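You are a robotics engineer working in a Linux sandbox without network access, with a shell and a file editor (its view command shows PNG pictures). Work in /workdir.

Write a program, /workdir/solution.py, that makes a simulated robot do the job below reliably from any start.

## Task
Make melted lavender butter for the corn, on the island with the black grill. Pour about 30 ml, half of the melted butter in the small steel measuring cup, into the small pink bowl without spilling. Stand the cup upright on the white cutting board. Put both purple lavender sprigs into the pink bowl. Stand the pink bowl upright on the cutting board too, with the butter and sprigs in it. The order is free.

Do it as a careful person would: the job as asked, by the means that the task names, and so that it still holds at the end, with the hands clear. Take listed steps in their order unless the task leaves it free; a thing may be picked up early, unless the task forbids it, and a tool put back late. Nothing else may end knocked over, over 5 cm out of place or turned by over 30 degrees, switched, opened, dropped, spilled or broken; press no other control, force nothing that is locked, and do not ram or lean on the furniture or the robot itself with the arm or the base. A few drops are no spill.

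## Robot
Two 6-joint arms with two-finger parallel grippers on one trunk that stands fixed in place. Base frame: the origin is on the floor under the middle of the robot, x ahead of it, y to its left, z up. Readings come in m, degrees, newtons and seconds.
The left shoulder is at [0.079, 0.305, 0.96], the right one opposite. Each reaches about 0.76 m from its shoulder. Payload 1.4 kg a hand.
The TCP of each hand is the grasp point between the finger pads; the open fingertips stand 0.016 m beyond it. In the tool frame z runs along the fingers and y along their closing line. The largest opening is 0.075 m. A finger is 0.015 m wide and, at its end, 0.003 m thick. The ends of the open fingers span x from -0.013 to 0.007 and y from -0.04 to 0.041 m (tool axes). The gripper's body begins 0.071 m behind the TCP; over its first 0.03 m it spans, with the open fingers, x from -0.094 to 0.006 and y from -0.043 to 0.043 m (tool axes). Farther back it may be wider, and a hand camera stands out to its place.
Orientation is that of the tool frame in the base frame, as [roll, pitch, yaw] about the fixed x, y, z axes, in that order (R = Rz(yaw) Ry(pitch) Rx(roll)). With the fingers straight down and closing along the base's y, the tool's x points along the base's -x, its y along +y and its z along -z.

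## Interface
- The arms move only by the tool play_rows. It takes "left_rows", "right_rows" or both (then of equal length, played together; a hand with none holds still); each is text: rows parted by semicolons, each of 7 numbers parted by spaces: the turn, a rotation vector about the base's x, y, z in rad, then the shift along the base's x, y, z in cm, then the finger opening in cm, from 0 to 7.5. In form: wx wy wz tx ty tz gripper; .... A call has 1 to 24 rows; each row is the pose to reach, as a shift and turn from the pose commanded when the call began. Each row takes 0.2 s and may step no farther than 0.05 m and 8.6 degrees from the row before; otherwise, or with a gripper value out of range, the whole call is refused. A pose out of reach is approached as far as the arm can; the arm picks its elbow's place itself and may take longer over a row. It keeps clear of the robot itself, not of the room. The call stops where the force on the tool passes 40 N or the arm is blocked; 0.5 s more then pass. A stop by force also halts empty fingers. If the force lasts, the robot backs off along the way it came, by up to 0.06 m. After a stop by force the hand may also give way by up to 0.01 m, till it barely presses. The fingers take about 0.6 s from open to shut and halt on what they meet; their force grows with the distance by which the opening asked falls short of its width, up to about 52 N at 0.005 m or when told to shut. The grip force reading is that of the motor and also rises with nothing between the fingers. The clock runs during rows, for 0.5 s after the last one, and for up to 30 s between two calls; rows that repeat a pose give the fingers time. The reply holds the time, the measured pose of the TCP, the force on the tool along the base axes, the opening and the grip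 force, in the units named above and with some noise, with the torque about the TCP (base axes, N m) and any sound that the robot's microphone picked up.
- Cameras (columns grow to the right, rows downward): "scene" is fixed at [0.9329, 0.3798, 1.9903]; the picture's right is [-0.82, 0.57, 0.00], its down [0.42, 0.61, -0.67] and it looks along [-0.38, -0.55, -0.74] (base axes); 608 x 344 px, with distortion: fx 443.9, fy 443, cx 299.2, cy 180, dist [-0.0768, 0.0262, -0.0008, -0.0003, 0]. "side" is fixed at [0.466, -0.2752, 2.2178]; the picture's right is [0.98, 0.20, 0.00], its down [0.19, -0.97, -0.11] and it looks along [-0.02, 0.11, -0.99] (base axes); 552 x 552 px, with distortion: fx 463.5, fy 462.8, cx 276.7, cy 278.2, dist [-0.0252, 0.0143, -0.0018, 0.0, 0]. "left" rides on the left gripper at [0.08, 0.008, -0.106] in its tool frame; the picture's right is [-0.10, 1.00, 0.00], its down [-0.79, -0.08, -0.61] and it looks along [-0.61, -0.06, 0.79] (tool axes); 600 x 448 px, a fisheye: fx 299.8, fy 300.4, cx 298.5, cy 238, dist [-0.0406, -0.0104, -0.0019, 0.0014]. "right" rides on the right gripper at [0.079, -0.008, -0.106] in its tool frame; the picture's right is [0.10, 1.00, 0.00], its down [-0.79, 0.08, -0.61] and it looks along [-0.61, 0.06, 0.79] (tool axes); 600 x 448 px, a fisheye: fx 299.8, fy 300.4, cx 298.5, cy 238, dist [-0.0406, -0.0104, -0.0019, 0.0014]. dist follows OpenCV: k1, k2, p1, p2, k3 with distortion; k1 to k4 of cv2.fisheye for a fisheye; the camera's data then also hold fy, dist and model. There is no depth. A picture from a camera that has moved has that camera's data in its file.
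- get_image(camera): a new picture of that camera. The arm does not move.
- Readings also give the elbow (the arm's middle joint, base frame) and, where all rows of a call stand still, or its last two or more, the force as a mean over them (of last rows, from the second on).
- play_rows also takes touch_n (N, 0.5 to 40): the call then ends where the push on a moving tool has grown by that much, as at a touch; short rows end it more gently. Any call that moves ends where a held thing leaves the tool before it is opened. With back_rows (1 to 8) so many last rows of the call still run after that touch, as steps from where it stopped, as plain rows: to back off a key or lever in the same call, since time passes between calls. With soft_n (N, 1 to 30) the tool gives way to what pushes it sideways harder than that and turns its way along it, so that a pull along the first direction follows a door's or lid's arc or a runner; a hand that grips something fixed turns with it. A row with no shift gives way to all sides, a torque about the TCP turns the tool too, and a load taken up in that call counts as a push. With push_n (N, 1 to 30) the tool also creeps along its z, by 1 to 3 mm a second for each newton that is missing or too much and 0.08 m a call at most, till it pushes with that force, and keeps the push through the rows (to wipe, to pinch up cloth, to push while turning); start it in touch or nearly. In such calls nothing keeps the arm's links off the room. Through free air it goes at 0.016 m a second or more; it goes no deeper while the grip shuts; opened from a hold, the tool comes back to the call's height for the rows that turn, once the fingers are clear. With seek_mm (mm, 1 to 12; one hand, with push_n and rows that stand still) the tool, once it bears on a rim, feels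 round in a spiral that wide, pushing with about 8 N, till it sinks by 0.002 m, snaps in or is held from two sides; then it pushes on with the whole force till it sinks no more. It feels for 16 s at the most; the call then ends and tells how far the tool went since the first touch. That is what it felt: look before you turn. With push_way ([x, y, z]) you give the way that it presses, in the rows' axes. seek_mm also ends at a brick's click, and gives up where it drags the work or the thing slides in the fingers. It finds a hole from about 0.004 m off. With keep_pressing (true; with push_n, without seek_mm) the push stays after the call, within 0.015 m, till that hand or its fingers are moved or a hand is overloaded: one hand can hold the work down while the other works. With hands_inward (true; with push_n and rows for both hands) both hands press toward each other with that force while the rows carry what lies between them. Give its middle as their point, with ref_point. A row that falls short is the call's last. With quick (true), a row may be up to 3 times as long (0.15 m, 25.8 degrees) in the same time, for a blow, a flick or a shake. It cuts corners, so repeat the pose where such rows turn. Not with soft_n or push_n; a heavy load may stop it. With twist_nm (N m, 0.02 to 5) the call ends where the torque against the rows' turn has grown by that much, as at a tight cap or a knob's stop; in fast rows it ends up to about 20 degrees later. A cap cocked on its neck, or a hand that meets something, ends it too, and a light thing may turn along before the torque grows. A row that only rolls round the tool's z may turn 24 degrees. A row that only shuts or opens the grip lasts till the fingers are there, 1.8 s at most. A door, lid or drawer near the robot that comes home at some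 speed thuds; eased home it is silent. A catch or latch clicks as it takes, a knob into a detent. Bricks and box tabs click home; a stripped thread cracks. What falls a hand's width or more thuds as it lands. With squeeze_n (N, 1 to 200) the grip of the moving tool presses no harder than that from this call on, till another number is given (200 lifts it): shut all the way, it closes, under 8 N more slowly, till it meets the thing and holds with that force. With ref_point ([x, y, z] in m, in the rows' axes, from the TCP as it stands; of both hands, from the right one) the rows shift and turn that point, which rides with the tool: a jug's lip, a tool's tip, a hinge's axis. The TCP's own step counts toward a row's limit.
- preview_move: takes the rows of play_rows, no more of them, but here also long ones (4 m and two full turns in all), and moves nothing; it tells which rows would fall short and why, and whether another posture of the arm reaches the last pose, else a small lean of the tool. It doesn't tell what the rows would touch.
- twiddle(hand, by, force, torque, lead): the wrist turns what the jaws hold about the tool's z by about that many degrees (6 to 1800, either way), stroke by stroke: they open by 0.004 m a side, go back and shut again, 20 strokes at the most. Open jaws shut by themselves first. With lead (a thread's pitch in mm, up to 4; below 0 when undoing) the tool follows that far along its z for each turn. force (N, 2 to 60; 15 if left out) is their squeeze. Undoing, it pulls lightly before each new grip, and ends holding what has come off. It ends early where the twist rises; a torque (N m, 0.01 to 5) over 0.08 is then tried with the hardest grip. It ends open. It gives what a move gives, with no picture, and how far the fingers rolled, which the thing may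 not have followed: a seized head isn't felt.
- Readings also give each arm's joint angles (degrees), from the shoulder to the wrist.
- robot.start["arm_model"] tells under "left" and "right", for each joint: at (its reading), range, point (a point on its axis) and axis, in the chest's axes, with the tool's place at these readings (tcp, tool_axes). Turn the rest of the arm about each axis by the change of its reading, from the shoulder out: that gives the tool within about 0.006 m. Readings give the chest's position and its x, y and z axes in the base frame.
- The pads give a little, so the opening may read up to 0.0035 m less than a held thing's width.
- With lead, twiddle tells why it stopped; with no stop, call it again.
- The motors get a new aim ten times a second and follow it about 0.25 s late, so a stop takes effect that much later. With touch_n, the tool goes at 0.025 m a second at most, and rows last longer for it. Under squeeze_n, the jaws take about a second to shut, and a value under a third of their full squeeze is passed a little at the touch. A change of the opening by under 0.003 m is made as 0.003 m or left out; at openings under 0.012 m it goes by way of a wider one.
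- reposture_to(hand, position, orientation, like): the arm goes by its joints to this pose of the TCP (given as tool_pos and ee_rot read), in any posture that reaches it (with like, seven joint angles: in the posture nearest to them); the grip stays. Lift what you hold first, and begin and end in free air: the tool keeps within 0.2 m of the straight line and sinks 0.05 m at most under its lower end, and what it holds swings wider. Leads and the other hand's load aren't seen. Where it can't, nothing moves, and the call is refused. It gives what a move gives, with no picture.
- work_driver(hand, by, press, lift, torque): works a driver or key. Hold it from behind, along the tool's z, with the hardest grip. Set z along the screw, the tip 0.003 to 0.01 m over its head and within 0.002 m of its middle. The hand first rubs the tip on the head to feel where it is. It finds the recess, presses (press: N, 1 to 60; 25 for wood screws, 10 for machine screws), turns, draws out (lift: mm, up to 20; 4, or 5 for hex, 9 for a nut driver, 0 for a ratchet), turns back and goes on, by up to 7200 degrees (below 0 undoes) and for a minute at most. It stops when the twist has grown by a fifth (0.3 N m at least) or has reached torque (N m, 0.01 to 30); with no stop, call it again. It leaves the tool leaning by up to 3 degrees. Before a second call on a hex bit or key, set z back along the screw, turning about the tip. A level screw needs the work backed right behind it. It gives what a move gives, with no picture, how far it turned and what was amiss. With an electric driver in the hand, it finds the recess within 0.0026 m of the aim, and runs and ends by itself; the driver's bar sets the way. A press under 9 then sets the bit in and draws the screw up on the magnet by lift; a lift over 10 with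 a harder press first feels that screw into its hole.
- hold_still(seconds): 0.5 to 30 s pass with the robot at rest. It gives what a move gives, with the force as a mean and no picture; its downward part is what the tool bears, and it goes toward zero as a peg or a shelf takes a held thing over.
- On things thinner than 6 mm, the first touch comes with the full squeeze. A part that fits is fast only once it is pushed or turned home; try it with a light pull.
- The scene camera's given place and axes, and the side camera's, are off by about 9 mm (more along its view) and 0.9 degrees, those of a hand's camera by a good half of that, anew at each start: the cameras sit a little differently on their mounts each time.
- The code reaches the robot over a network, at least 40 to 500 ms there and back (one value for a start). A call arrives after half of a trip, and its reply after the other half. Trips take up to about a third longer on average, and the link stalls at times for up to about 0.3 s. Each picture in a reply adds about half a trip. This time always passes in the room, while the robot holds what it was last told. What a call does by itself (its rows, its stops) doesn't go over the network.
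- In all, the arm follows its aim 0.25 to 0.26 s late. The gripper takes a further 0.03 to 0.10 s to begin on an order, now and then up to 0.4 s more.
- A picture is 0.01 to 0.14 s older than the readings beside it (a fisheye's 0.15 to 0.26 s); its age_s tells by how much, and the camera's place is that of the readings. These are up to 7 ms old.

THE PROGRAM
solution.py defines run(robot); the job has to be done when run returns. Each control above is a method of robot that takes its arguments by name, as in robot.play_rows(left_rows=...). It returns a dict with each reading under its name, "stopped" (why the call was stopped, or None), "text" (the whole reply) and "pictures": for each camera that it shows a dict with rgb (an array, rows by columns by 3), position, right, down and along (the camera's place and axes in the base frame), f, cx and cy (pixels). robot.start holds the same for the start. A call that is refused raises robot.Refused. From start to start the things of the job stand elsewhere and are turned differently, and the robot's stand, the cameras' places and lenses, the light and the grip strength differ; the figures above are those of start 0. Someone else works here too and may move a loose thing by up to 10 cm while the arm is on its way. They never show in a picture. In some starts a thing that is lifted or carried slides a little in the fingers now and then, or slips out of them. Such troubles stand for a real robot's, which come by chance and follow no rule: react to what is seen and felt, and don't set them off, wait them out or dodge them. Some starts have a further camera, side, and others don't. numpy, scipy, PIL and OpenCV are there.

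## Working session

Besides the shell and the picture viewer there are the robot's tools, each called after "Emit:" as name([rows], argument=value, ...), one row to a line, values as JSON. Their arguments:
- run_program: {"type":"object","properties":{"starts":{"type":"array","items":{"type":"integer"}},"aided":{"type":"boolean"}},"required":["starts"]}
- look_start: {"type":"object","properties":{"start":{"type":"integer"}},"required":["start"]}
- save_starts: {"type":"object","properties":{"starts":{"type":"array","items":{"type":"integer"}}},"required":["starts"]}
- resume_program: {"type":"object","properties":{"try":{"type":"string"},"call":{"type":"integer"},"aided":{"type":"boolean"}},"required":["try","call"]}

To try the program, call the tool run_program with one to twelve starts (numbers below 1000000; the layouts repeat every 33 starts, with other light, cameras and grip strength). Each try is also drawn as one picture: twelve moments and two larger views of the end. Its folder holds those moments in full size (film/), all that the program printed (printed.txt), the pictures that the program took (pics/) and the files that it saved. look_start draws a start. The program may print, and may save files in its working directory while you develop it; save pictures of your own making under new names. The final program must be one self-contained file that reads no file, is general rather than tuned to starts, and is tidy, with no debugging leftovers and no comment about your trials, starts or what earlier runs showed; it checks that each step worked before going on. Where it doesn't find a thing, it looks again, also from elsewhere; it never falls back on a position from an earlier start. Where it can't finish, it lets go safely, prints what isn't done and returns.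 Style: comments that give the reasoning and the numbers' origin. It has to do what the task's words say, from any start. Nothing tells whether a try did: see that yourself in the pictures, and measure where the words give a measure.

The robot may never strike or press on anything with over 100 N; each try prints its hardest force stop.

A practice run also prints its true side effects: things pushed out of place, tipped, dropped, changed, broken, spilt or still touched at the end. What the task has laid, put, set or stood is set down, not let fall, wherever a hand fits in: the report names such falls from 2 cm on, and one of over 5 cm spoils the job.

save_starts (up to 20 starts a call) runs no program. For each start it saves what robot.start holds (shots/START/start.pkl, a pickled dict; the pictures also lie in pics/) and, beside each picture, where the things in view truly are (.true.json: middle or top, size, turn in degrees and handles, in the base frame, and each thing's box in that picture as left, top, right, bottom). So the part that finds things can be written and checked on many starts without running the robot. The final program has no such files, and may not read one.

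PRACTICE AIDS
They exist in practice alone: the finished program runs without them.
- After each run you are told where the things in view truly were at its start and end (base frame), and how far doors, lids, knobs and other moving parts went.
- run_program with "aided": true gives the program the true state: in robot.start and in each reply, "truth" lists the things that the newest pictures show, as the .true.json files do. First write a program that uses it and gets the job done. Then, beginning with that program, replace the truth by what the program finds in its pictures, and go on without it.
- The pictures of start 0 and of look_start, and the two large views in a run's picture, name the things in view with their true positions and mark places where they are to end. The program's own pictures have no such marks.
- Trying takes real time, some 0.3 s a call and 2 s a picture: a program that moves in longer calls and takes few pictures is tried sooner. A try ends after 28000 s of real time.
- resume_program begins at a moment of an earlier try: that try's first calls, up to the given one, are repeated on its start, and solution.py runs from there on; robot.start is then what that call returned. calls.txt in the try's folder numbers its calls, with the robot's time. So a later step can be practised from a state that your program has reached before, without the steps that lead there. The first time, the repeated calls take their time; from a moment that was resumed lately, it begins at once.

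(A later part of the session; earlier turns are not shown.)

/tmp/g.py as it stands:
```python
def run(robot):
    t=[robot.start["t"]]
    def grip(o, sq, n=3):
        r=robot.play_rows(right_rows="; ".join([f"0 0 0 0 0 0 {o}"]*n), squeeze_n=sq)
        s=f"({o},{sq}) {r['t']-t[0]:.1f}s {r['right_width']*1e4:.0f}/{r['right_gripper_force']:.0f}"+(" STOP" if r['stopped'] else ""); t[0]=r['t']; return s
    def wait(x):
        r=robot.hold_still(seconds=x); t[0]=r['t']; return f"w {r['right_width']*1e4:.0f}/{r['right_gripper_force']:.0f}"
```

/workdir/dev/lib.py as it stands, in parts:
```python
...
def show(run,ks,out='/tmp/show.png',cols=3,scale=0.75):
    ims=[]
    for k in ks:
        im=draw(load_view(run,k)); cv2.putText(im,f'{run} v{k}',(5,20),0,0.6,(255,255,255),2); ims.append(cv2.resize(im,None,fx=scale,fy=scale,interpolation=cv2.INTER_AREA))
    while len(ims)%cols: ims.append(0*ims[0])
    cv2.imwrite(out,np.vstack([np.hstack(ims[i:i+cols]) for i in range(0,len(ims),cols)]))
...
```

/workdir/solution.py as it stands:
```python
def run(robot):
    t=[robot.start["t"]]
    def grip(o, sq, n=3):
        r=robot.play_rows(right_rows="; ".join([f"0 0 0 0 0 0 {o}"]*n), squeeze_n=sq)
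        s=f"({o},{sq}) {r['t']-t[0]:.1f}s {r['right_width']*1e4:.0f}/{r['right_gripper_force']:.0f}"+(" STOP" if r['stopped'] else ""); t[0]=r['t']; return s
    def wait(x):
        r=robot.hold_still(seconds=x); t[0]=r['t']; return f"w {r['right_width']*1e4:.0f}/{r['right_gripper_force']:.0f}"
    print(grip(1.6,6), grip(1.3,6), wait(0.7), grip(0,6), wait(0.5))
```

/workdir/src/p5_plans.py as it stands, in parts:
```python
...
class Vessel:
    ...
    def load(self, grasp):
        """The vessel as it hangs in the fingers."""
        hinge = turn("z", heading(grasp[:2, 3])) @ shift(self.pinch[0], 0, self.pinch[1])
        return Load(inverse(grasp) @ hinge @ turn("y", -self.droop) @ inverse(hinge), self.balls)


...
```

Emit:
resume_program(try="089_start490", call=127)

```text
start 490: the program ran to its end; ended at 256 s after 5 calls; force stops 0; side effects: lavender sprig is still touched; picture: runs/095_start490/film.png
truly, at the start (base frame, m): measuring cup middle [0.442, -0.53, 0.946], turned -99.0 degrees; small bowl middle [0.484, -0.242, 0.957], turned 90.0 degrees; cutting board top [0.716, -0.452, 0.924], turned 90.0 degrees; lavender sprig middle [0.326, -0.182, 0.924], turned -172.0 degrees; pink bowl top [0.484, -0.242, 0.927], turned 90.0 degrees; lavender sprig middle [0.363, -0.21, 0.924], turned -180.0 degrees; teaspoon middle [0.325, -0.383, 0.928], turned -83.0 degrees; electric grill cord middle [0.449, 0.484, 0.93]; corn cob middle [0.428, 0.048, 1.077], turned -90.0 degrees; corn cob middle [0.504, 0.076, 1.076], turned 90.0 degrees; grill plate middle [0.542, 0.078, 1.048], turned 90.0 degrees; chicken thigh middle [0.603, 0.168, 1.066]; electric grill middle [0.542, 0.078, 0.98], turned 90.0 degrees; jar cap middle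 [0.525, -0.659, 1.032], turned 117.0 degrees; lavender jar middle [0.525, -0.659, 0.976], turned 117.0 degrees; tongs middle [0.647, 0.385, 0.935], turned -170.0 degrees
truly, at the end (base frame, m): measuring cup middle [0.644, -0.548, 0.95], turned -116.0 degrees; small bowl middle [0.484, -0.242, 0.957], turned 90.0 degrees; cutting board top [0.716, -0.452, 0.924], turned 90.0 degrees; lavender sprig middle [0.326, -0.183, 0.925], turned -172.0 degrees; pink bowl top [0.484, -0.242, 0.927], turned 90.0 degrees; lavender sprig middle [0.363, -0.21, 0.924], turned -180.0 degrees; teaspoon middle [0.325, -0.383, 0.928], turned -83.0 degrees; electric grill cord middle [0.449, 0.484, 0.93]; corn cob middle [0.428, 0.048, 1.077], turned -90.0 degrees; corn cob middle [0.504, 0.076, 1.076], turned 90.0 degrees; grill plate middle [0.542, 0.078, 1.048], turned 90.0 degrees; chicken drumstick middle [0.579, -0.004, 1.066]; chicken thigh middle [0.603, 0.168, 1.066]; electric grill middle [0.542, 0.078, 0.98], turned 90.0 degrees; tongs middle [0.647, 0.385, 0.935], turned -170.0 degrees; chicken thigh middle [0.652, -0.009, 1.065]
(1.6,6) 1.2s 162/0 (1.3,6) 1.2s 130/0 w 130/0 (0,6) 2.1s 50/9 w 50/9
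```

```bash
cd /workdir; cp /tmp/g.py solution.py; cat >> solution.py <<'E'
    print(wait(1.0), grip(0,6), wait(0.5))
E
```

```text
(no output)
```

Emit:
resume_program(try="089_start490", call=127)

```text
start 490: the program ran to its end; ended at 254 s after 3 calls; force stops 0; side effects: lavender sprig is still touched; picture: runs/096_start490/film.png
truly, at the start (base frame, m): measuring cup middle [0.442, -0.53, 0.946], turned -99.0 degrees; small bowl middle [0.484, -0.242, 0.957], turned 90.0 degrees; cutting board top [0.716, -0.452, 0.924], turned 90.0 degrees; lavender sprig middle [0.326, -0.182, 0.924], turned -172.0 degrees; pink bowl top [0.484, -0.242, 0.927], turned 90.0 degrees; lavender sprig middle [0.363, -0.21, 0.924], turned -180.0 degrees; teaspoon middle [0.325, -0.383, 0.928], turned -83.0 degrees; electric grill cord middle [0.449, 0.484, 0.93]; corn cob middle [0.428, 0.048, 1.077], turned -90.0 degrees; corn cob middle [0.504, 0.076, 1.076], turned 90.0 degrees; grill plate middle [0.542, 0.078, 1.048], turned 90.0 degrees; chicken thigh middle [0.603, 0.168, 1.066]; electric grill middle [0.542, 0.078, 0.98], turned 90.0 degrees; jar cap middle [0.525, -0.659, 1.032], turned 117.0 degrees; lavender jar middle [0.525, -0.659, 0.976], turned 117.0 degrees; tongs middle [0.647, 0.385, 0.935], turned -170.0 degrees
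truly, at the end (base frame, m): measuring cup middle [0.644, -0.548, 0.95], turned -116.0 degrees; small bowl middle [0.484, -0.242, 0.957], turned 90.0 degrees; cutting board top [0.716, -0.452, 0.924], turned 90.0 degrees; lavender sprig middle [0.326, -0.182, 0.925], turned -172.0 degrees; pink bowl top [0.484, -0.242, 0.927], turned 90.0 degrees; lavender sprig middle [0.363, -0.21, 0.924], turned -180.0 degrees; teaspoon middle [0.325, -0.383, 0.928], turned -83.0 degrees; electric grill cord middle [0.449, 0.484, 0.93]; corn cob middle [0.428, 0.048, 1.077], turned -90.0 degrees; corn cob middle [0.504, 0.076, 1.076], turned 90.0 degrees; grill plate middle [0.542, 0.078, 1.048], turned 90.0 degrees; chicken drumstick middle [0.579, -0.004, 1.066]; chicken thigh middle [0.603, 0.168, 1.066]; electric grill middle [0.542, 0.078, 0.98], turned 90.0 degrees; tongs middle [0.647, 0.385, 0.935], turned -170.0 degrees; chicken thigh middle [0.652, -0.009, 1.065]
w 130/0 (0,6) 2.1s 50/9 w 50/9
```

```bash
cd /workdir; cp /tmp/g.py solution.py; cat >> solution.py <<'E'
    print(grip(0.45,6), wait(0.5), grip(0,6), wait(0.5))
E
```

```text
(no output)
```

Emit:
resume_program(try="089_start490", call=127)

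```text
start 490: the program ran to its end; ended at 254 s after 4 calls; force stops 0; side effects: lavender sprig broken; lavender sprig is still touched; picture: runs/097_start490/film.png
truly, at the start (base frame, m): measuring cup middle [0.442, -0.53, 0.946], turned -99.0 degrees; small bowl middle [0.484, -0.242, 0.957], turned 90.0 degrees; cutting board top [0.716, -0.452, 0.924], turned 90.0 degrees; lavender sprig middle [0.326, -0.182, 0.924], turned -172.0 degrees; pink bowl top [0.484, -0.242, 0.927], turned 90.0 degrees; lavender sprig middle [0.363, -0.21, 0.924], turned -180.0 degrees; teaspoon middle [0.325, -0.383, 0.928], turned -83.0 degrees; electric grill cord middle [0.449, 0.484, 0.93]; corn cob middle [0.428, 0.048, 1.077], turned -90.0 degrees; corn cob middle [0.504, 0.076, 1.076], turned 90.0 degrees; grill plate middle [0.542, 0.078, 1.048], turned 90.0 degrees; chicken thigh middle [0.603, 0.168, 1.066]; electric grill middle [0.542, 0.078, 0.98], turned 90.0 degrees; jar cap middle [0.525, -0.659, 1.032], turned 117.0 degrees; lavender jar middle [0.525, -0.659, 0.976], turned 117.0 degrees; tongs middle [0.647, 0.385, 0.935], turned -170.0 degrees
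truly, at the end (base frame, m): measuring cup middle [0.644, -0.548, 0.95], turned -116.0 degrees; small bowl middle [0.484, -0.242, 0.957], turned 90.0 degrees; cutting board top [0.716, -0.452, 0.924], turned 90.0 degrees; lavender sprig middle [0.326, -0.183, 0.925], turned -172.0 degrees; pink bowl top [0.484, -0.242, 0.927], turned 90.0 degrees; lavender sprig middle [0.363, -0.21, 0.924], turned -180.0 degrees; teaspoon middle [0.325, -0.383, 0.928], turned -83.0 degrees; electric grill cord middle [0.449, 0.484, 0.93]; corn cob middle [0.428, 0.048, 1.077], turned -90.0 degrees; corn cob middle [0.504, 0.076, 1.076], turned 90.0 degrees; grill plate middle [0.542, 0.078, 1.048], turned 90.0 degrees; chicken drumstick middle [0.579, -0.004, 1.066]; chicken thigh middle [0.603, 0.168, 1.066]; electric grill middle [0.542, 0.078, 0.98], turned 90.0 degrees; tongs middle [0.647, 0.385, 0.935], turned -170.0 degrees; chicken thigh middle [0.652, -0.009, 1.065]
(0.45,6) 1.4s 54/0 STOP w 54/0 (0,6) 1.4s 32/9 w 32/9
```

```bash
cd /workdir; cp /tmp/g.py solution.py; cat >> solution.py <<'E'
    print(grip(0.45,6), wait(0.5), grip(1.3,200), grip(0.45,6), grip(0.25,6), wait(0.5))
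E
```

```text
(no output)
```

Emit:
resume_program(try="089_start490", call=127)

```text
start 490: the program ran to its end; ended at 262 s after 6 calls; force stops 0; side effects: lavender sprig broken; lavender sprig is still touched; picture: runs/098_start490/film.png
truly, at the start (base frame, m): measuring cup middle [0.442, -0.53, 0.946], turned -99.0 degrees; small bowl middle [0.484, -0.242, 0.957], turned 90.0 degrees; cutting board top [0.716, -0.452, 0.924], turned 90.0 degrees; lavender sprig middle [0.326, -0.182, 0.924], turned -172.0 degrees; pink bowl top [0.484, -0.242, 0.927], turned 90.0 degrees; lavender sprig middle [0.363, -0.21, 0.924], turned -180.0 degrees; teaspoon middle [0.325, -0.383, 0.928], turned -83.0 degrees; electric grill cord middle [0.449, 0.484, 0.93]; corn cob middle [0.428, 0.048, 1.077], turned -90.0 degrees; corn cob middle [0.504, 0.076, 1.076], turned 90.0 degrees; grill plate middle [0.542, 0.078, 1.048], turned 90.0 degrees; chicken thigh middle [0.603, 0.168, 1.066]; electric grill middle [0.542, 0.078, 0.98], turned 90.0 degrees; jar cap middle [0.525, -0.659, 1.032], turned 117.0 degrees; lavender jar middle [0.525, -0.659, 0.976], turned 117.0 degrees; tongs middle [0.647, 0.385, 0.935], turned -170.0 degrees
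truly, at the end (base frame, m): measuring cup middle [0.644, -0.548, 0.95], turned -116.0 degrees; small bowl middle [0.484, -0.242, 0.957], turned 90.0 degrees; cutting board top [0.716, -0.452, 0.924], turned 90.0 degrees; lavender sprig middle [0.326, -0.183, 0.925], turned -172.0 degrees; pink bowl top [0.484, -0.242, 0.927], turned 90.0 degrees; lavender sprig middle [0.363, -0.21, 0.924], turned -180.0 degrees; teaspoon middle [0.325, -0.383, 0.928], turned -83.0 degrees; electric grill cord middle [0.449, 0.484, 0.93]; corn cob middle [0.428, 0.048, 1.077], turned -90.0 degrees; corn cob middle [0.504, 0.076, 1.076], turned 90.0 degrees; grill plate middle [0.542, 0.078, 1.048], turned 90.0 degrees; chicken drumstick middle [0.579, -0.004, 1.066]; chicken thigh middle [0.603, 0.168, 1.066]; electric grill middle [0.542, 0.078, 0.98], turned 90.0 degrees; tongs middle [0.647, 0.385, 0.935], turned -170.0 degrees; chicken thigh middle [0.652, -0.009, 1.065]
(0.45,6) 1.4s 54/0 STOP w 54/0 (1.3,200) 1.4s 133/0 (0.45,6) 6.0s 50/2 (0.25,6) 1.4s 22/52 STOP w 22/50
```

```bash
cd /workdir; cat > solution.py <<'E'
from collections import Counter
def run(robot):
    t=[robot.start["t"]]
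    def go(rows, **k):
        r=robot.play_rows(right_rows="; ".join(f"0 0 0 0 0 {z} {o}" for z,o in rows), **k)
        d=r['t']-t[0]; t[0]=r['t']; return round(d,1), round(r['right_width']*1e3), round(r['right_gripper_force'])
    a=[];b=[];c=[]
    for k in range(200):
        go([(0,1.3)]*3,squeeze_n=200); a.append(go([(0,0)]*3,squeeze_n=6))
    print(sorted(Counter((x[0],x[1],x[2]//10*10) for x in a).items()))
    for k in range(120):
        s=0.1 if k%2 else -0.1
        go([(0,1.3)]*3,squeeze_n=200); b.append(go([(s,0)],squeeze_n=6))
    print(sorted(Counter((x[0],x[1],x[2]//10*10) for x in b).items()))
E
```

```text
(no output)
```

Emit:
resume_program(try="089_start490", call=114)

```text
start 490: the program ran to its end; ended at 1135 s after 640 calls; force stops 0; side effects: none; picture: runs/099_start490/film.png
truly, at the start (base frame, m): measuring cup middle [0.442, -0.53, 0.946], turned -99.0 degrees; small bowl middle [0.484, -0.242, 0.957], turned 90.0 degrees; cutting board top [0.716, -0.452, 0.924], turned 90.0 degrees; lavender sprig middle [0.326, -0.182, 0.924], turned -172.0 degrees; pink bowl top [0.484, -0.242, 0.927], turned 90.0 degrees; lavender sprig middle [0.363, -0.21, 0.924], turned -180.0 degrees; teaspoon middle [0.325, -0.383, 0.928], turned -83.0 degrees; electric grill cord middle [0.449, 0.484, 0.93]; corn cob middle [0.428, 0.048, 1.077], turned -90.0 degrees; corn cob middle [0.504, 0.076, 1.076], turned 90.0 degrees; grill plate middle [0.542, 0.078, 1.048], turned 90.0 degrees; chicken thigh middle [0.603, 0.168, 1.066]; electric grill middle [0.542, 0.078, 0.98], turned 90.0 degrees; jar cap middle [0.525, -0.659, 1.032], turned 117.0 degrees; lavender jar middle [0.525, -0.659, 0.976], turned 117.0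 degrees; tongs middle [0.647, 0.385, 0.935], turned -170.0 degrees
truly, at the end (base frame, m): measuring cup middle [0.644, -0.548, 0.95], turned -116.0 degrees; small bowl middle [0.484, -0.242, 0.957], turned 90.0 degrees; cutting board top [0.716, -0.452, 0.924], turned 90.0 degrees; lavender sprig middle [0.326, -0.182, 0.924], turned -172.0 degrees; pink bowl top [0.484, -0.242, 0.927], turned 90.0 degrees; lavender sprig middle [0.363, -0.21, 0.924], turned -180.0 degrees; teaspoon middle [0.325, -0.383, 0.928], turned -83.0 degrees; electric grill cord middle [0.449, 0.484, 0.93]; corn cob middle [0.428, 0.048, 1.077], turned -90.0 degrees; corn cob middle [0.504, 0.076, 1.076], turned 90.0 degrees; chicken drumstick middle [0.579, -0.004, 1.066]; grill plate middle [0.542, 0.078, 1.048], turned 90.0 degrees; chicken thigh middle [0.603, 0.168, 1.066]; electric grill middle [0.542, 0.078, 0.98], turned 90.0 degrees; tongs middle [0.647, 0.385, 0.935], turned -170.0 degrees; chicken thigh middle [0.652, -0.009, 1.065]
[((1.4, 0, 40), 1), ((1.5, 0, 0), 23), ((1.5, 0, 30), 2), ((1.5, 0, 40), 1), ((1.5, 1, 0), 1), ((1.6, 0, 0), 137), ((1.6, 0, 20), 7), ((1.6, 0, 30), 8), ((1.6, 0, 40), 3), ((1.6, 1, 0), 2), ((1.7, 0, 0), 7), ((1.7, 0, 30), 2), ((1.8, 0, 0), 3), ((1.8, 0, 30), 2), ((1.9, 0, 0), 1)]
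[((0.8, 0, 0), 34), ((0.8, 0, 20), 2), ((0.8, 0, 30), 3), ((0.8, 0, 40), 1), ((0.8, 1, 0), 1), ((1.2, 0, 0), 2), ((1.3, 0, 0), 63), ((1.3, 0, 20), 1), ((1.3, 0, 30), 7), ((1.4, 0, 0), 5), ((1.4, 0, 20), 1)]
```

```bash
cd /workdir; grep -l "res={k" runs/*/solution.py | while read f; do d=$(dirname $f); echo "== $d"; tail -n 5 $d/printed.txt | cut -c1-420; done | head -70; cat > solution.py <<'E'
def run(robot):
    t=[robot.start["t"]]
    def go(rows, **k):
        r=robot.play_rows(right_rows="; ".join(f"0 0 0 0 0 {z} {o}" for z,o in rows), **k)
        d=r['t']-t[0]; t[0]=r['t']; return f"{d:.1f}s {r['right_width']*1e3:.0f}/{r['right_gripper_force']:.0f}"
    for sq in (1,2,4,6,7.9,8,15,30):
      for w in (7.5,3):
        out=[]
        for k in range(3):
            go([(0,w)]*4,squeeze_n=200); out.append(go([(0,0)],squeeze_n=sq))
        for k in range(2):
            go([(0,w)]*4,squeeze_n=200); out.append("mv "+go([(0.5 if k else -0.5,0)],squeeze_n=sq))
        print(sq,w,out)
E
```

```text
== runs/067_start440
trouble a pose was out of the arm's reach
Counter({90: 98, 180: 7, 0: 3})
[(0.013, 200, 3), (0, 6, 0), (0, 15, 0)] 62/7 59/16|f32/8 25/19|0/46 0/46|f27/11 27/11
[(0.013, 200, 3), (0.006, 200, 0), (0, 6, 0)] fL 59/0 36/9|f68/0 23/29|62/0 20/33
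[(0.013, 200, 3), (0, 3, 0)] f32/7|f29/8|f29/7
== runs/068_start440
rolled
Counter({0: 9, 90: 1})
[(0.013, 200, 3), (0.006, 200, 0), (0, 6, 0)] p20l8a0 64/6 64/5|p10l8a12 L 66/0 47/8|p20l0a12 56/0 34/10|p40l8a12 51/0 35/9|p40l8a0 55/0 29/10|p-10l0a0 60/1 35/10|p30l0a0 52/1 29/10|p40l0a0 65/2 23/33|p-10l0a0 70/0 26/27
== runs/069_start440
rolled
Counter({0: 1, 90: 1})
[(0.013, 200, 3), (0, 3, 0)] p-10l0a0 62/8
== runs/070_start440
Counter({90: 3, 0: 1})
[(0.013, 200, 3), (0, 3, 0)] t0p-10l0 52/6|t90p-10l0 90/2|t90p20l8 20/7|t90p40l-8 20/8
== runs/072_start440
Counter({0: 3})
[(0.013, 200, 12), (0, 4, 0)] t0p-10l0 53/7|t0p-10l0 44/7|t0p20l8 X 20/0
```

Emit:
resume_program(try="089_start490", call=114)

```text
start 490: the program ran to its end; ended at 596 s after 160 calls; force stops 0; side effects: none; picture: runs/100_start490/film.png
truly, at the start (base frame, m): measuring cup middle [0.442, -0.53, 0.946], turned -99.0 degrees; small bowl middle [0.484, -0.242, 0.957], turned 90.0 degrees; cutting board top [0.716, -0.452, 0.924], turned 90.0 degrees; lavender sprig middle [0.326, -0.182, 0.924], turned -172.0 degrees; pink bowl top [0.484, -0.242, 0.927], turned 90.0 degrees; lavender sprig middle [0.363, -0.21, 0.924], turned -180.0 degrees; teaspoon middle [0.325, -0.383, 0.928], turned -83.0 degrees; electric grill cord middle [0.449, 0.484, 0.93]; corn cob middle [0.428, 0.048, 1.077], turned -90.0 degrees; corn cob middle [0.504, 0.076, 1.076], turned 90.0 degrees; grill plate middle [0.542, 0.078, 1.048], turned 90.0 degrees; chicken thigh middle [0.603, 0.168, 1.066]; electric grill middle [0.542, 0.078, 0.98], turned 90.0 degrees; jar cap middle [0.525, -0.659, 1.032], turned 117.0 degrees; lavender jar middle [0.525, -0.659, 0.976], turned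 117.0 degrees; tongs middle [0.647, 0.385, 0.935], turned -170.0 degrees
truly, at the end (base frame, m): measuring cup middle [0.644, -0.548, 0.95], turned -116.0 degrees; small bowl middle [0.484, -0.242, 0.957], turned 90.0 degrees; cutting board top [0.716, -0.452, 0.924], turned 90.0 degrees; lavender sprig middle [0.326, -0.182, 0.924], turned -172.0 degrees; pink bowl top [0.484, -0.242, 0.927], turned 90.0 degrees; lavender sprig middle [0.363, -0.21, 0.924], turned -180.0 degrees; teaspoon middle [0.325, -0.383, 0.928], turned -83.0 degrees; electric grill cord middle [0.449, 0.484, 0.93]; corn cob middle [0.428, 0.048, 1.077], turned -90.0 degrees; corn cob middle [0.504, 0.076, 1.076], turned 90.0 degrees; chicken drumstick middle [0.579, -0.004, 1.066]; grill plate middle [0.542, 0.078, 1.048], turned 90.0 degrees; chicken thigh middle [0.603, 0.168, 1.066]; electric grill middle [0.542, 0.078, 0.98], turned 90.0 degrees; tongs middle [0.647, 0.385, 0.935], turned -170.0 degrees; chicken thigh middle [0.652, -0.009, 1.065]
1 7.5 ['5.4s 0/13', '5.2s 0/0', '5.2s 0/0', 'mv 1.4s 59/0', 'mv 1.3s 59/0']
1 3 ['2.4s 0/15', '2.3s 0/11', '2.4s 0/11', 'mv 1.4s 11/0', 'mv 1.2s 14/0']
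2 7.5 ['5.4s 0/0', '5.4s 0/15', '5.4s 0/23', 'mv 1.6s 53/0', 'mv 0.8s 64/0']
2 3 ['2.4s 0/22', '2.5s 0/12', '2.4s 0/12', 'mv 1.4s 14/0', 'mv 1.3s 14/0']
4 7.5 ['5.4s 0/0', '5.4s 0/18', '5.4s 0/13', 'mv 1.3s 57/0', 'mv 0.8s 66/0']
4 3 ['2.4s 0/11', '2.4s 0/12', '2.4s 0/11', 'mv 1.0s 20/0', 'mv 1.2s 12/0']
6 7.5 ['5.4s 0/0', '5.2s 0/0', '5.2s 0/46', 'mv 1.4s 55/0', 'mv 0.8s 64/0']
6 3 ['2.4s 0/22', '2.4s 0/11', '2.3s 0/12', 'mv 1.2s 14/0', 'mv 1.3s 12/0']
7.9 7.5 ['5.2s 0/0', '5.3s 0/0', '5.2s 0/0', 'mv 1.0s 62/0', 'mv 1.4s 63/0']
7.9 3 ['2.5s 0/20', '2.5s 0/12', '2.2s 0/0', 'mv 1.5s 11/0', 'mv 1.3s 14/0']
8 7.5 ['5.4s 0/17', '5.4s 0/12', '5.4s 0/0', 'mv 1.1s 60/0', 'mv 1.3s 57/0']
8 3 ['2.4s 0/12', '2.6s 0/12', '2.4s 0/12', 'mv 1.3s 14/0', 'mv 1.7s 6/0']
15 7.5 ['5.2s 0/0', '5.3s 0/0', '5.2s 0/46', 'mv 1.3s 57/0', 'mv 1.5s 55/0']
15 3 ['2.2s 1/0', '2.2s 0/0', '2.4s 0/28', 'mv 0.9s 18/0', 'mv 0.9s 18/0']
30 7.5 ['3.4s 0/46', '3.6s 0/41', '3.4s 0/37', 'mv 1.3s 45/0', 'mv 1.3s 45/0']
30 3 ['1.7s 0/30', '2.3s 0/29', '1.8s 0/35', 'mv 1.3s 0/30', 'mv 1.3s 2/0']
```

```bash
cd /workdir; cp /tmp/g.py solution.py; cat >> solution.py <<'E'
    print(grip(0,2), wait(0.5), grip(0,6), wait(0.5))
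E
```

```text
(no output)
```

Emit:
resume_program(try="089_start490", call=127)

```text
start 490: the program ran to its end; ended at 254 s after 4 calls; force stops 0; side effects: lavender sprig broken; lavender sprig is still touched; picture: runs/101_start490/film.png
truly, at the start (base frame, m): measuring cup middle [0.442, -0.53, 0.946], turned -99.0 degrees; small bowl middle [0.484, -0.242, 0.957], turned 90.0 degrees; cutting board top [0.716, -0.452, 0.924], turned 90.0 degrees; lavender sprig middle [0.326, -0.182, 0.924], turned -172.0 degrees; pink bowl top [0.484, -0.242, 0.927], turned 90.0 degrees; lavender sprig middle [0.363, -0.21, 0.924], turned -180.0 degrees; teaspoon middle [0.325, -0.383, 0.928], turned -83.0 degrees; electric grill cord middle [0.449, 0.484, 0.93]; corn cob middle [0.428, 0.048, 1.077], turned -90.0 degrees; corn cob middle [0.504, 0.076, 1.076], turned 90.0 degrees; grill plate middle [0.542, 0.078, 1.048], turned 90.0 degrees; chicken thigh middle [0.603, 0.168, 1.066]; electric grill middle [0.542, 0.078, 0.98], turned 90.0 degrees; jar cap middle [0.525, -0.659, 1.032], turned 117.0 degrees; lavender jar middle [0.525, -0.659, 0.976], turned 117.0 degrees; tongs middle [0.647, 0.385, 0.935], turned -170.0 degrees
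truly, at the end (base frame, m): measuring cup middle [0.644, -0.548, 0.95], turned -116.0 degrees; small bowl middle [0.484, -0.242, 0.957], turned 90.0 degrees; cutting board top [0.716, -0.452, 0.924], turned 90.0 degrees; lavender sprig middle [0.326, -0.183, 0.925], turned -172.0 degrees; pink bowl top [0.484, -0.242, 0.927], turned 90.0 degrees; lavender sprig middle [0.363, -0.21, 0.924], turned -180.0 degrees; teaspoon middle [0.325, -0.383, 0.928], turned -83.0 degrees; electric grill cord middle [0.449, 0.484, 0.93]; corn cob middle [0.428, 0.048, 1.077], turned -90.0 degrees; corn cob middle [0.504, 0.076, 1.076], turned 90.0 degrees; grill plate middle [0.542, 0.078, 1.048], turned 90.0 degrees; chicken drumstick middle [0.579, -0.004, 1.066]; chicken thigh middle [0.603, 0.168, 1.066]; electric grill middle [0.542, 0.078, 0.98], turned 90.0 degrees; tongs middle [0.647, 0.385, 0.935], turned -170.0 degrees; chicken thigh middle [0.652, -0.009, 1.065]
(0,2) 1.4s 29/54 w 36/7 (0,6) 1.2s 36/6 w 36/6
```

```bash
cd /workdir; cat > /tmp/h.py <<'E'
    robot.play_rows(right_rows="; ".join([f"0 0 0 0 0 0 {W}"]*3), squeeze_n=200)
    robot.play_rows(right_rows="; ".join([f"0 0 0 0 0 0 {W}"]*4), push_n=3, push_way=[0,0,-1])
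    for _ in range(4):
        r=robot.play_rows(right_rows=f"0 0 0 0 0 0.2 {W}")
    t[0]=r['t']; print(r['t'], r['right_tool_pos'], r['right_width'])
    print(grip(0,6), wait(0.5))
E
(cat /tmp/g.py; echo "    W=1.3"; cat /tmp/h.py) > solution.py
```

```text
(no output)
```

Emit:
resume_program(try="089_start490", call=121)

```text
start 490: the program ran to its end; ended at 253 s after 8 calls; force stops 0; side effects: lavender sprig broken; lavender sprig is still touched; picture: runs/102_start490/film.png
truly, at the start (base frame, m): measuring cup middle [0.442, -0.53, 0.946], turned -99.0 degrees; small bowl middle [0.484, -0.242, 0.957], turned 90.0 degrees; cutting board top [0.716, -0.452, 0.924], turned 90.0 degrees; lavender sprig middle [0.326, -0.182, 0.924], turned -172.0 degrees; pink bowl top [0.484, -0.242, 0.927], turned 90.0 degrees; lavender sprig middle [0.363, -0.21, 0.924], turned -180.0 degrees; teaspoon middle [0.325, -0.383, 0.928], turned -83.0 degrees; electric grill cord middle [0.449, 0.484, 0.93]; corn cob middle [0.428, 0.048, 1.077], turned -90.0 degrees; corn cob middle [0.504, 0.076, 1.076], turned 90.0 degrees; grill plate middle [0.542, 0.078, 1.048], turned 90.0 degrees; chicken thigh middle [0.603, 0.168, 1.066]; electric grill middle [0.542, 0.078, 0.98], turned 90.0 degrees; jar cap middle [0.525, -0.659, 1.032], turned 117.0 degrees; lavender jar middle [0.525, -0.659, 0.976], turned 117.0 degrees; tongs middle [0.647, 0.385, 0.935], turned -170.0 degrees
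truly, at the end (base frame, m): measuring cup middle [0.644, -0.548, 0.95], turned -116.0 degrees; small bowl middle [0.484, -0.242, 0.957], turned 90.0 degrees; cutting board top [0.716, -0.452, 0.924], turned 90.0 degrees; lavender sprig middle [0.326, -0.183, 0.925], turned -172.0 degrees; pink bowl top [0.484, -0.242, 0.927], turned 90.0 degrees; lavender sprig middle [0.363, -0.21, 0.924], turned -180.0 degrees; teaspoon middle [0.325, -0.383, 0.928], turned -83.0 degrees; electric grill cord middle [0.449, 0.484, 0.93]; corn cob middle [0.428, 0.048, 1.077], turned -90.0 degrees; corn cob middle [0.504, 0.076, 1.076], turned 90.0 degrees; grill plate middle [0.542, 0.078, 1.048], turned 90.0 degrees; chicken drumstick middle [0.579, -0.004, 1.066]; chicken thigh middle [0.603, 0.168, 1.066]; electric grill middle [0.542, 0.078, 0.98], turned 90.0 degrees; tongs middle [0.647, 0.385, 0.935], turned -170.0 degrees; chicken thigh middle [0.652, -0.009, 1.065]
249.4 [0.3373, -0.1795, 0.9372] 0.013
(0,6) 2.0s 36/8 w 36/9
```

```bash
cd /workdir; cat > solution.py <<'E'
def run(robot):
    t=[robot.start["t"]]
    def go(rows, **k):
        r=robot.play_rows(right_rows="; ".join(f"0 0 0 0 0 {z} {o}" for z,o in rows), **k)
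        d=r['t']-t[0]; t[0]=r['t']; return round(r['right_width']*1e4), round(r['right_gripper_force'])
    for w in (3.0,2.4,2.2,2.0,1.8):
        out=[]; w0=[]
        for k in range(36):
            w0.append(go([(0,w)]*3,squeeze_n=200)[0]); out.append(go([(0.5 if k%2 else -0.5,0)],squeeze_n=6))
        print(w, sorted(set(w0)), " ".join(f"{a}"+(f"/{b}" if b>1 else "") for a,b in sorted(out)))
E
```

```text
(no output)
```

Emit:
resume_program(try="089_start490", call=114)

```text
start 490: the program ran to its end; ended at 708 s after 360 calls; force stops 0; side effects: none; picture: runs/103_start490/film.png
truly, at the start (base frame, m): measuring cup middle [0.442, -0.53, 0.946], turned -99.0 degrees; small bowl middle [0.484, -0.242, 0.957], turned 90.0 degrees; cutting board top [0.716, -0.452, 0.924], turned 90.0 degrees; lavender sprig middle [0.326, -0.182, 0.924], turned -172.0 degrees; pink bowl top [0.484, -0.242, 0.927], turned 90.0 degrees; lavender sprig middle [0.363, -0.21, 0.924], turned -180.0 degrees; teaspoon middle [0.325, -0.383, 0.928], turned -83.0 degrees; electric grill cord middle [0.449, 0.484, 0.93]; corn cob middle [0.428, 0.048, 1.077], turned -90.0 degrees; corn cob middle [0.504, 0.076, 1.076], turned 90.0 degrees; grill plate middle [0.542, 0.078, 1.048], turned 90.0 degrees; chicken thigh middle [0.603, 0.168, 1.066]; electric grill middle [0.542, 0.078, 0.98], turned 90.0 degrees; jar cap middle [0.525, -0.659, 1.032], turned 117.0 degrees; lavender jar middle [0.525, -0.659, 0.976], turned 117.0 degrees; tongs middle [0.647, 0.385, 0.935], turned -170.0 degrees
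truly, at the end (base frame, m): measuring cup middle [0.644, -0.548, 0.95], turned -116.0 degrees; small bowl middle [0.484, -0.242, 0.957], turned 90.0 degrees; cutting board top [0.716, -0.452, 0.924], turned 90.0 degrees; lavender sprig middle [0.326, -0.182, 0.924], turned -172.0 degrees; pink bowl top [0.484, -0.242, 0.927], turned 90.0 degrees; lavender sprig middle [0.363, -0.21, 0.924], turned -180.0 degrees; teaspoon middle [0.325, -0.383, 0.928], turned -83.0 degrees; electric grill cord middle [0.449, 0.484, 0.93]; corn cob middle [0.428, 0.048, 1.077], turned -90.0 degrees; corn cob middle [0.504, 0.076, 1.076], turned 90.0 degrees; chicken drumstick middle [0.579, -0.004, 1.066]; grill plate middle [0.542, 0.078, 1.048], turned 90.0 degrees; chicken thigh middle [0.603, 0.168, 1.066]; electric grill middle [0.542, 0.078, 0.98], turned 90.0 degrees; tongs middle [0.647, 0.385, 0.935], turned -170.0 degrees; chicken thigh middle [0.652, -0.009, 1.065]
3.0 [295, 299, 302, 306, 310] 0/12 68 112 112 122 122 126 130 137 140 140 140 140 140 140 140 140 140 140 140 140 144 151 169 180 180 198 202 202 202 202 202 202 202 205 212
2.4 [238, 241] 0 0 0/7 0/11 0/12 0/12 0/12 22 47 50 54 61 61 61 61 61 61 61 61 112 112 119 119 140 140 140 140 140 140 140 140 140 140 140 140 140
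2.2 [220, 223] 0 0 0 0 0 0 0 0 0 0 0 0 0 0 0 0 0 0 0 0 0/9 0/34 0/46 4 4 11 79 119 119 119 119 119 119 122 122 122
2.0 [202] 0/11 0/11 0/11 0/34 0/34 0/34 0/34 0/34 0/34 0/34 0/34 0/34 0/34 0/34 0/34 0/35 0/35 0/35 0/35 0/35 0/35 0/35 0/35 0/35 61 61 65 101 101 101 101 101 101 101 101 101
1.8 [180] 0 0 0 0/11 0/11 0/11 0/11 0/11 0/11 0/11 0/11 0/11 0/11 0/12 0/12 0/12 0/12 0/12 0/12 0/12 0/12 0/12 0/12 0/12 0/46 43 61 61 61 61 61 61 61 61 61 61
```

```bash
cd /workdir; f=$(ls shots/*/pics/*side*.true.json | head -1); python3 - <<E
import json
d=json.load(open("$f"))
for t in (d if isinstance(d,list) else d.get('things',d)):
    if 'sprig' in str(t): print(t)
E
ls runs/089_start490/pics | sed -n 18,40p | tr '\n' ' '; sed -n 215,225p src/p1_geometry.py; grep -n "def find_sprigs" -A48 src/p4b_find.py | head -90
```

```text
{'name': 'lavender sprig', 'centre': [0.32, -0.194, 0.924], 'size': [0.114, 0.008, 0.009], 'yaw': 44.0, 'tilt': 0, 'foot_top_z': [0.92, 0.929], 'box': [214, 276, 248, 299]}
{'name': 'lavender sprig', 'centre': [0.38, -0.239, 0.924], 'size': [0.114, 0.008, 0.009], 'yaw': -85.0, 'tilt': 0, 'foot_top_z': [0.92, 0.929], 'box': [246, 287, 252, 326]}
020_right.png 024_right.json 024_right.png 028_right.json 028_right.png 032_right.json 032_right.png 036_right.json 036_right.png 039_right.json 039_right.png 045_right.json 045_right.png 049_right.json 049_right.png 052_right.json 052_right.png 066_right.json 066_right.png 071_right.json 071_right.png 076_right.json 076_right.png     return centres, np.r_[hand[:, 3], 0.045, 0.035, 0.045, 0.04, 0.04]


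# Balls that wrap the things that are carried, in their own frames: the origin is under the
# middle of a vessel, with x along the cup's handle, or in the middle of a sprig, with x along it.
CUP_BALLS = np.r_[np.c_[ring(0.030, 0.006, 10), np.full(10, 0.006)],
                  np.c_[ring(0.033, 0.026, 10), np.full(10, 0.005)],
                  np.c_[ring(0.036, 0.049, 14), np.full(14, 0.004)],
                  [(x, y, 0.05, 0.004) for x in (0.06, 0.08, 0.1, 0.122) for y in (-0.006, 0.006)]]
BOWL_BALLS = np.concatenate([np.c_[ring(r, z, 18), np.full(18, 0.004)] for r, z in BOWL_WALL[1:]])
SPRIG_BALLS = np.array([(x, 0, 0, 0.004) for x in np.linspace(-0.053, 0.053, 7)])
222:def find_sprigs(view, near, within, height=TOP):
223-    """(rating, pose) of each sprig within some distance of a point; x points to its head."""
224-    points = cells(near, within + 0.04, 0.003, height + 0.004)
225-    _, blue, light, seen = view.colours(points)
226-    blue = (blue * seen).astype(np.float32)
227-    spots = (cv2.blur(blue, (3, 3)) - cv2.blur(blue, (11, 11))) * (blue > 0.12) * (light < 0.3)
228-    peaks = (spots > 0.06) & (spots == cv2.dilate(spots, np.ones((7, 7))))
229-    heads = []
230-    for spot in points[peaks][np.argsort(-spots[peaks])]:
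231-        if all(length(spot - other) > 0.03 for other in heads):
232-            heads.append(spot)
233-    found = [sprig for head in heads[:10] for sprig in sprigs_by(view, head)]
234-    return distinct([sprig for sprig in found if length(sprig[1][:2, 3] - near[:2]) < within])
235-
236-
237-def sprigs_by(view, spot):
238-    """The sprigs that have their heads near a blue spot.
239-
240-    The head is bluer (by 0.4) and the leafy middle less red (by 0.08) than what lies on both
241-    sides of them, and both are darker. A clear picture rates about 0.8.
242-    """
243-    points, found = cells((0, 0), 0.11, 0.0015, 0), []
244-    red, blue, light, seen = view.colours(points + spot)
245-    maps = np.dstack([blue, -red, -light, seen]).astype(np.float32)
246-    middle, near = (len(points) - 1) / 2, length(points + [0.036, 0, 0]) < 0.042
247-    for yaw in range(0, 360, 4):
248-        turning = cv2.getRotationMatrix2D((middle, middle), -yaw, 1)
249-        # Means over strips of 4.5 x 40 mm, and how they stand out from those 9 mm to each side.
250-        means = cv2.blur(cv2.warpAffine(maps, turning, maps.shape[:2]), (3, 27))
251-        beside = np.maximum(np.roll(means, 6, 1), np.roll(means, -6, 1))
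252-        bluer, greener, darker, _ = np.moveaxis(means - beside, -1, 0)
253-        blue, green, dark, seen = np.moveaxis(means, -1, 0)
254-        head = np.maximum(bluer / 0.35, 0) * ramp(blue, 0.05, 0.2)
255-        # A head that juts out over the island's edge has the dark floor behind it.
256-        head *= np.maximum(ramp(darker, 0.03, 0.15), (beside[..., 2] > 0.6) * ramp(dark, 0, 0.15))
257-        leaves = np.maximum(greener / 0.06, 0) * ramp(darker, 0.02, 0.1) * ramp(green, -0.02, 0.02)
258-        # Rolled onto its narrow side it shows no leaves. But unlike a spoon it is then dark from
259-        # the stem up to the head, and the stem is hardly bluer than the worktop.
260-        bare = (ramp(np.minimum(darker, np.roll(darker, -31, 0)), 0.12, 0.2)
261-                * ramp(greener, -0.02, 0) * ramp(-blue, -0.07, -0.02))
262-        stem = np.maximum(leaves, 0.6 * bare) * (dark < 1.2)
263-        # The head's middle is 36 mm ahead of the sprig's, that of the leaves 10 mm behind it.
264-        rating = near * np.sqrt(np.roll(head * (seen > 0.9), -24, 0)
265-                                * np.roll(stem * (seen > 0.9), 7, 0))
266-        peaks = (rating > 0.32) & (rating == cv2.dilate(rating, np.ones((15, 15))))
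267-        found += [(value, shift(*spot) @ turn("z", yaw) @ shift(*place))
268-                  for value, place in zip(rating[peaks], points[peaks])]
269-    return found
270-
```

```bash
cd /workdir; python3 -c "
from PIL import Image
a=Image.open('runs/089_start490/pics/111_right.png'); b=Image.open('runs/089_start490/pics/114_right.png')
o=Image.new('RGB',(1200,720)); o.paste(a.crop((200,90,400,330)).resize((600,720),Image.LANCZOS),(0,0)); o.paste(b.crop((200,110,400,350)).resize((600,720),Image.LANCZOS),(600,0)); o.save('/tmp/show.png')"
```

```text
Traceback (most recent call last):
  File "<string>", line 3, in <module>
    a=Image.open('runs/089_start490/pics/111_right.png'); b=Image.open('runs/089_start490/pics/114_right.png')
FileNotFoundError: [Errno 2] No such file or directory: 'runs/089_start490/pics/111_right.png'
```

View /tmp/show.png

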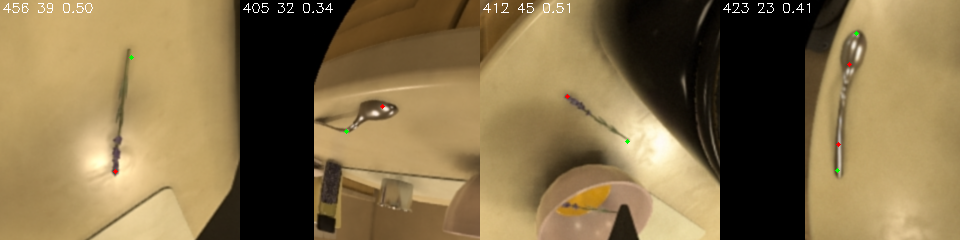

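```bash
cd /workdir; ls runs/089_start490/pics/*right.png | xargs -n1 basename | tr '\n' ' '; python3 -c "
from PIL import Image
import glob
fs=sorted(glob.glob('runs/089_start490/pics/*right.png')); fs=[f for f in fs if 108<=int(f.split('/')[-1][:3])<=116][-2:]; print(fs)
a,b=[Image.open(f) for f in fs]
o=Image.new('RGB',(1200,720)); o.paste(a.crop((200,90,400,330)).resize((600,720),Image.LANCZOS),(0,0)); o.paste(b.crop((200,110,400,350)).resize((600,720),Image.LANCZOS),(600,0)); o.save('/tmp/show.png')"
```

```text
000_right.png 004_right.png 008_right.png 011_right.png 016_right.png 020_right.png 024_right.png 028_right.png 032_right.png 036_right.png 039_right.png 045_right.png 049_right.png 052_right.png 066_right.png 071_right.png 076_right.png 080_right.png 085_right.png 089_right.png 094_right.png 098_right.png 103_right.png 107_right.png 112_right.png 127_right.png 130_right.png 134_right.png 137_right.png 157_right.png 166_right.png 170_right.png 173_right.png 191_right.png 199_right.png 202_right.png 205_right.png 224_right.png 227_right.png 230_right.png 234_right.png 237_right.png 240_right.png ['runs/089_start490/pics/112_right.png']Traceback (most recent call last):
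  File "<string>", line 5, in <module>
    a,b=[Image.open(f) for f in fs]
    ^^^
ValueError: not enough values to unpack (expected 2, got 1)
```

```bash
cd /workdir; python3 -c "
from PIL import Image
a,b=[Image.open(f'runs/089_start490/pics/{k}_right.png') for k in (134,137)]
o=Image.new('RGB',(1200,720)); o.paste(a.crop((200,90,400,330)).resize((600,720),Image.LANCZOS),(0,0)); o.paste(b.crop((200,110,400,350)).resize((600,720),Image.LANCZOS),(600,0)); o.save('/tmp/show.png')"
```

```text
(no output)
```

View /tmp/show.png

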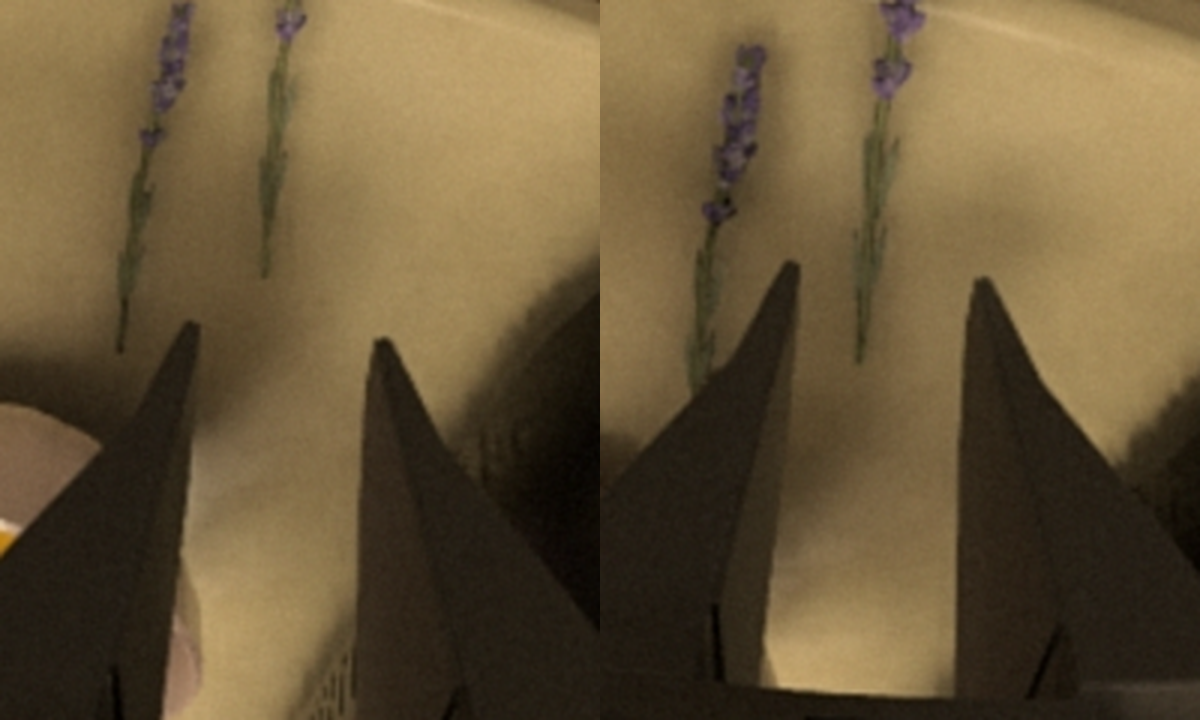

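```bash
cd /workdir; cat > /tmp/prof.py <<'E'
    import numpy as np
    u=np.array([-0.990,-0.139])
    def move(d,z=0,n=4):
        rows="; ".join(f"0 0 0 {100*d*u[0]*k/n:.3f} {100*d*u[1]*k/n:.3f} {100*z*k/n:.3f} 1.6" for k in range(1,n+1))
        r=robot.play_rows(right_rows=rows); t[0]=r['t']; return r
    def along(r): return float((np.array(r['right_tool_pos'][:2])-[0.3372,-0.1796])@u)-0.008
    for goal in GOALS:
        grip(1.6,200); r=move(0,0.004,1)
        for _ in range(3):
            if abs(goal-along(r))>0.0015: r=move(goal-along(r))
        r=robot.play_rows(right_rows="; ".join(["0 0 0 0 0 0 1.3"]*4), push_n=3, push_way=[0,0,-1])
        r=robot.play_rows(right_rows="; ".join(["0 0 0 0 0 0 1.3"]*4), push_n=3, push_way=[0,0,-1])
        z=r['right_tool_pos'][2]
        for _ in range(4):
            if r['right_tool_pos'][2]<z+0.0005: r=robot.play_rows(right_rows="0 0 0 0 0 0.2 1.3")
        t[0]=r['t']; a=grip(0,6); grip(1.3,200); b=grip(0,6)
        print(round(1000*along(r)), r['right_tool_pos'][2], a, b)
E
(cat /tmp/g.py; echo "    GOALS=[0.044,0.038,0.032,0.026,0.02,0.014,0.008,0.002,-0.004,-0.010,-0.016,-0.022]"; cat /tmp/prof.py) > solution.py
```

```text
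(no output)
```

Emit:
resume_program(try="089_start490", call=127)

```text
start 490: the program ran to its end; ended at 430 s after 146 calls; force stops 0; side effects: lavender sprig broken; lavender sprig is still touched; picture: runs/104_start490/film.png
truly, at the start (base frame, m): measuring cup middle [0.442, -0.53, 0.946], turned -99.0 degrees; small bowl middle [0.484, -0.242, 0.957], turned 90.0 degrees; cutting board top [0.716, -0.452, 0.924], turned 90.0 degrees; lavender sprig middle [0.326, -0.182, 0.924], turned -172.0 degrees; pink bowl top [0.484, -0.242, 0.927], turned 90.0 degrees; lavender sprig middle [0.363, -0.21, 0.924], turned -180.0 degrees; teaspoon middle [0.325, -0.383, 0.928], turned -83.0 degrees; electric grill cord middle [0.449, 0.484, 0.93]; corn cob middle [0.428, 0.048, 1.077], turned -90.0 degrees; corn cob middle [0.504, 0.076, 1.076], turned 90.0 degrees; grill plate middle [0.542, 0.078, 1.048], turned 90.0 degrees; chicken thigh middle [0.603, 0.168, 1.066]; electric grill middle [0.542, 0.078, 0.98], turned 90.0 degrees; jar cap middle [0.525, -0.659, 1.032], turned 117.0 degrees; lavender jar middle [0.525, -0.659, 0.976], turned 117.0 degrees; tongs middle [0.647, 0.385, 0.935], turned -170.0 degrees
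truly, at the end (base frame, m): measuring cup middle [0.644, -0.548, 0.95], turned -116.0 degrees; small bowl middle [0.484, -0.242, 0.957], turned 90.0 degrees; cutting board top [0.716, -0.452, 0.924], turned 90.0 degrees; lavender sprig middle [0.326, -0.179, 0.925], turned -172.0 degrees; pink bowl top [0.484, -0.242, 0.927], turned 90.0 degrees; lavender sprig middle [0.363, -0.21, 0.924], turned -180.0 degrees; teaspoon middle [0.325, -0.383, 0.928], turned -83.0 degrees; electric grill cord middle [0.449, 0.484, 0.93]; corn cob middle [0.428, 0.048, 1.077], turned -90.0 degrees; corn cob middle [0.504, 0.076, 1.076], turned 90.0 degrees; chicken drumstick middle [0.579, -0.004, 1.066]; grill plate middle [0.542, 0.078, 1.048], turned 90.0 degrees; chicken thigh middle [0.603, 0.168, 1.066]; electric grill middle [0.542, 0.078, 0.98], turned 90.0 degrees; chicken thigh middle [0.652, -0.009, 1.065]; tongs middle [0.647, 0.385, 0.935], turned -170.0 degrees
47 0.9354 (0,6) 2.0s 40/8 (0,6) 2.1s 36/10
37 0.9371 (0,6) 1.3s 40/6 (0,6) 1.6s 40/4
30 0.9371 (0,6) 1.6s 32/22 (0,6) 2.1s 32/11
25 0.9374 (0,6) 2.1s 32/11 (0,6) 1.5s 32/11
17 0.9373 (0,6) 2.2s 32/10 (0,6) 2.1s 32/10
13 0.9373 (0,6) 2.1s 32/10 (0,6) 2.1s 32/11
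7 0.9371 (0,6) 2.5s 29/10 (0,6) 2.1s 29/10
1 0.9373 (0,6) 2.1s 29/10 (0,6) 2.1s 29/11
-6 0.9372 (0,6) 1.9s 29/10 (0,6) 1.9s 29/11
-12 0.9371 (0,6) 2.3s 29/10 (0,6) 2.4s 29/11
-18 0.9372 (0,6) 1.9s 29/11 (0,6) 1.8s 29/10
-26 0.9374 (0,6) 2.0s 29/10 (0,6) 2.1s 29/11
```

```bash
cd /workdir; cp /tmp/g.py solution.py; cat >> solution.py <<'E'
    print(wait(1.0), grip(0,6), grip(0,15), grip(0,22), grip(0,28), grip(0,34), wait(2))
E
```

```text
(no output)
```

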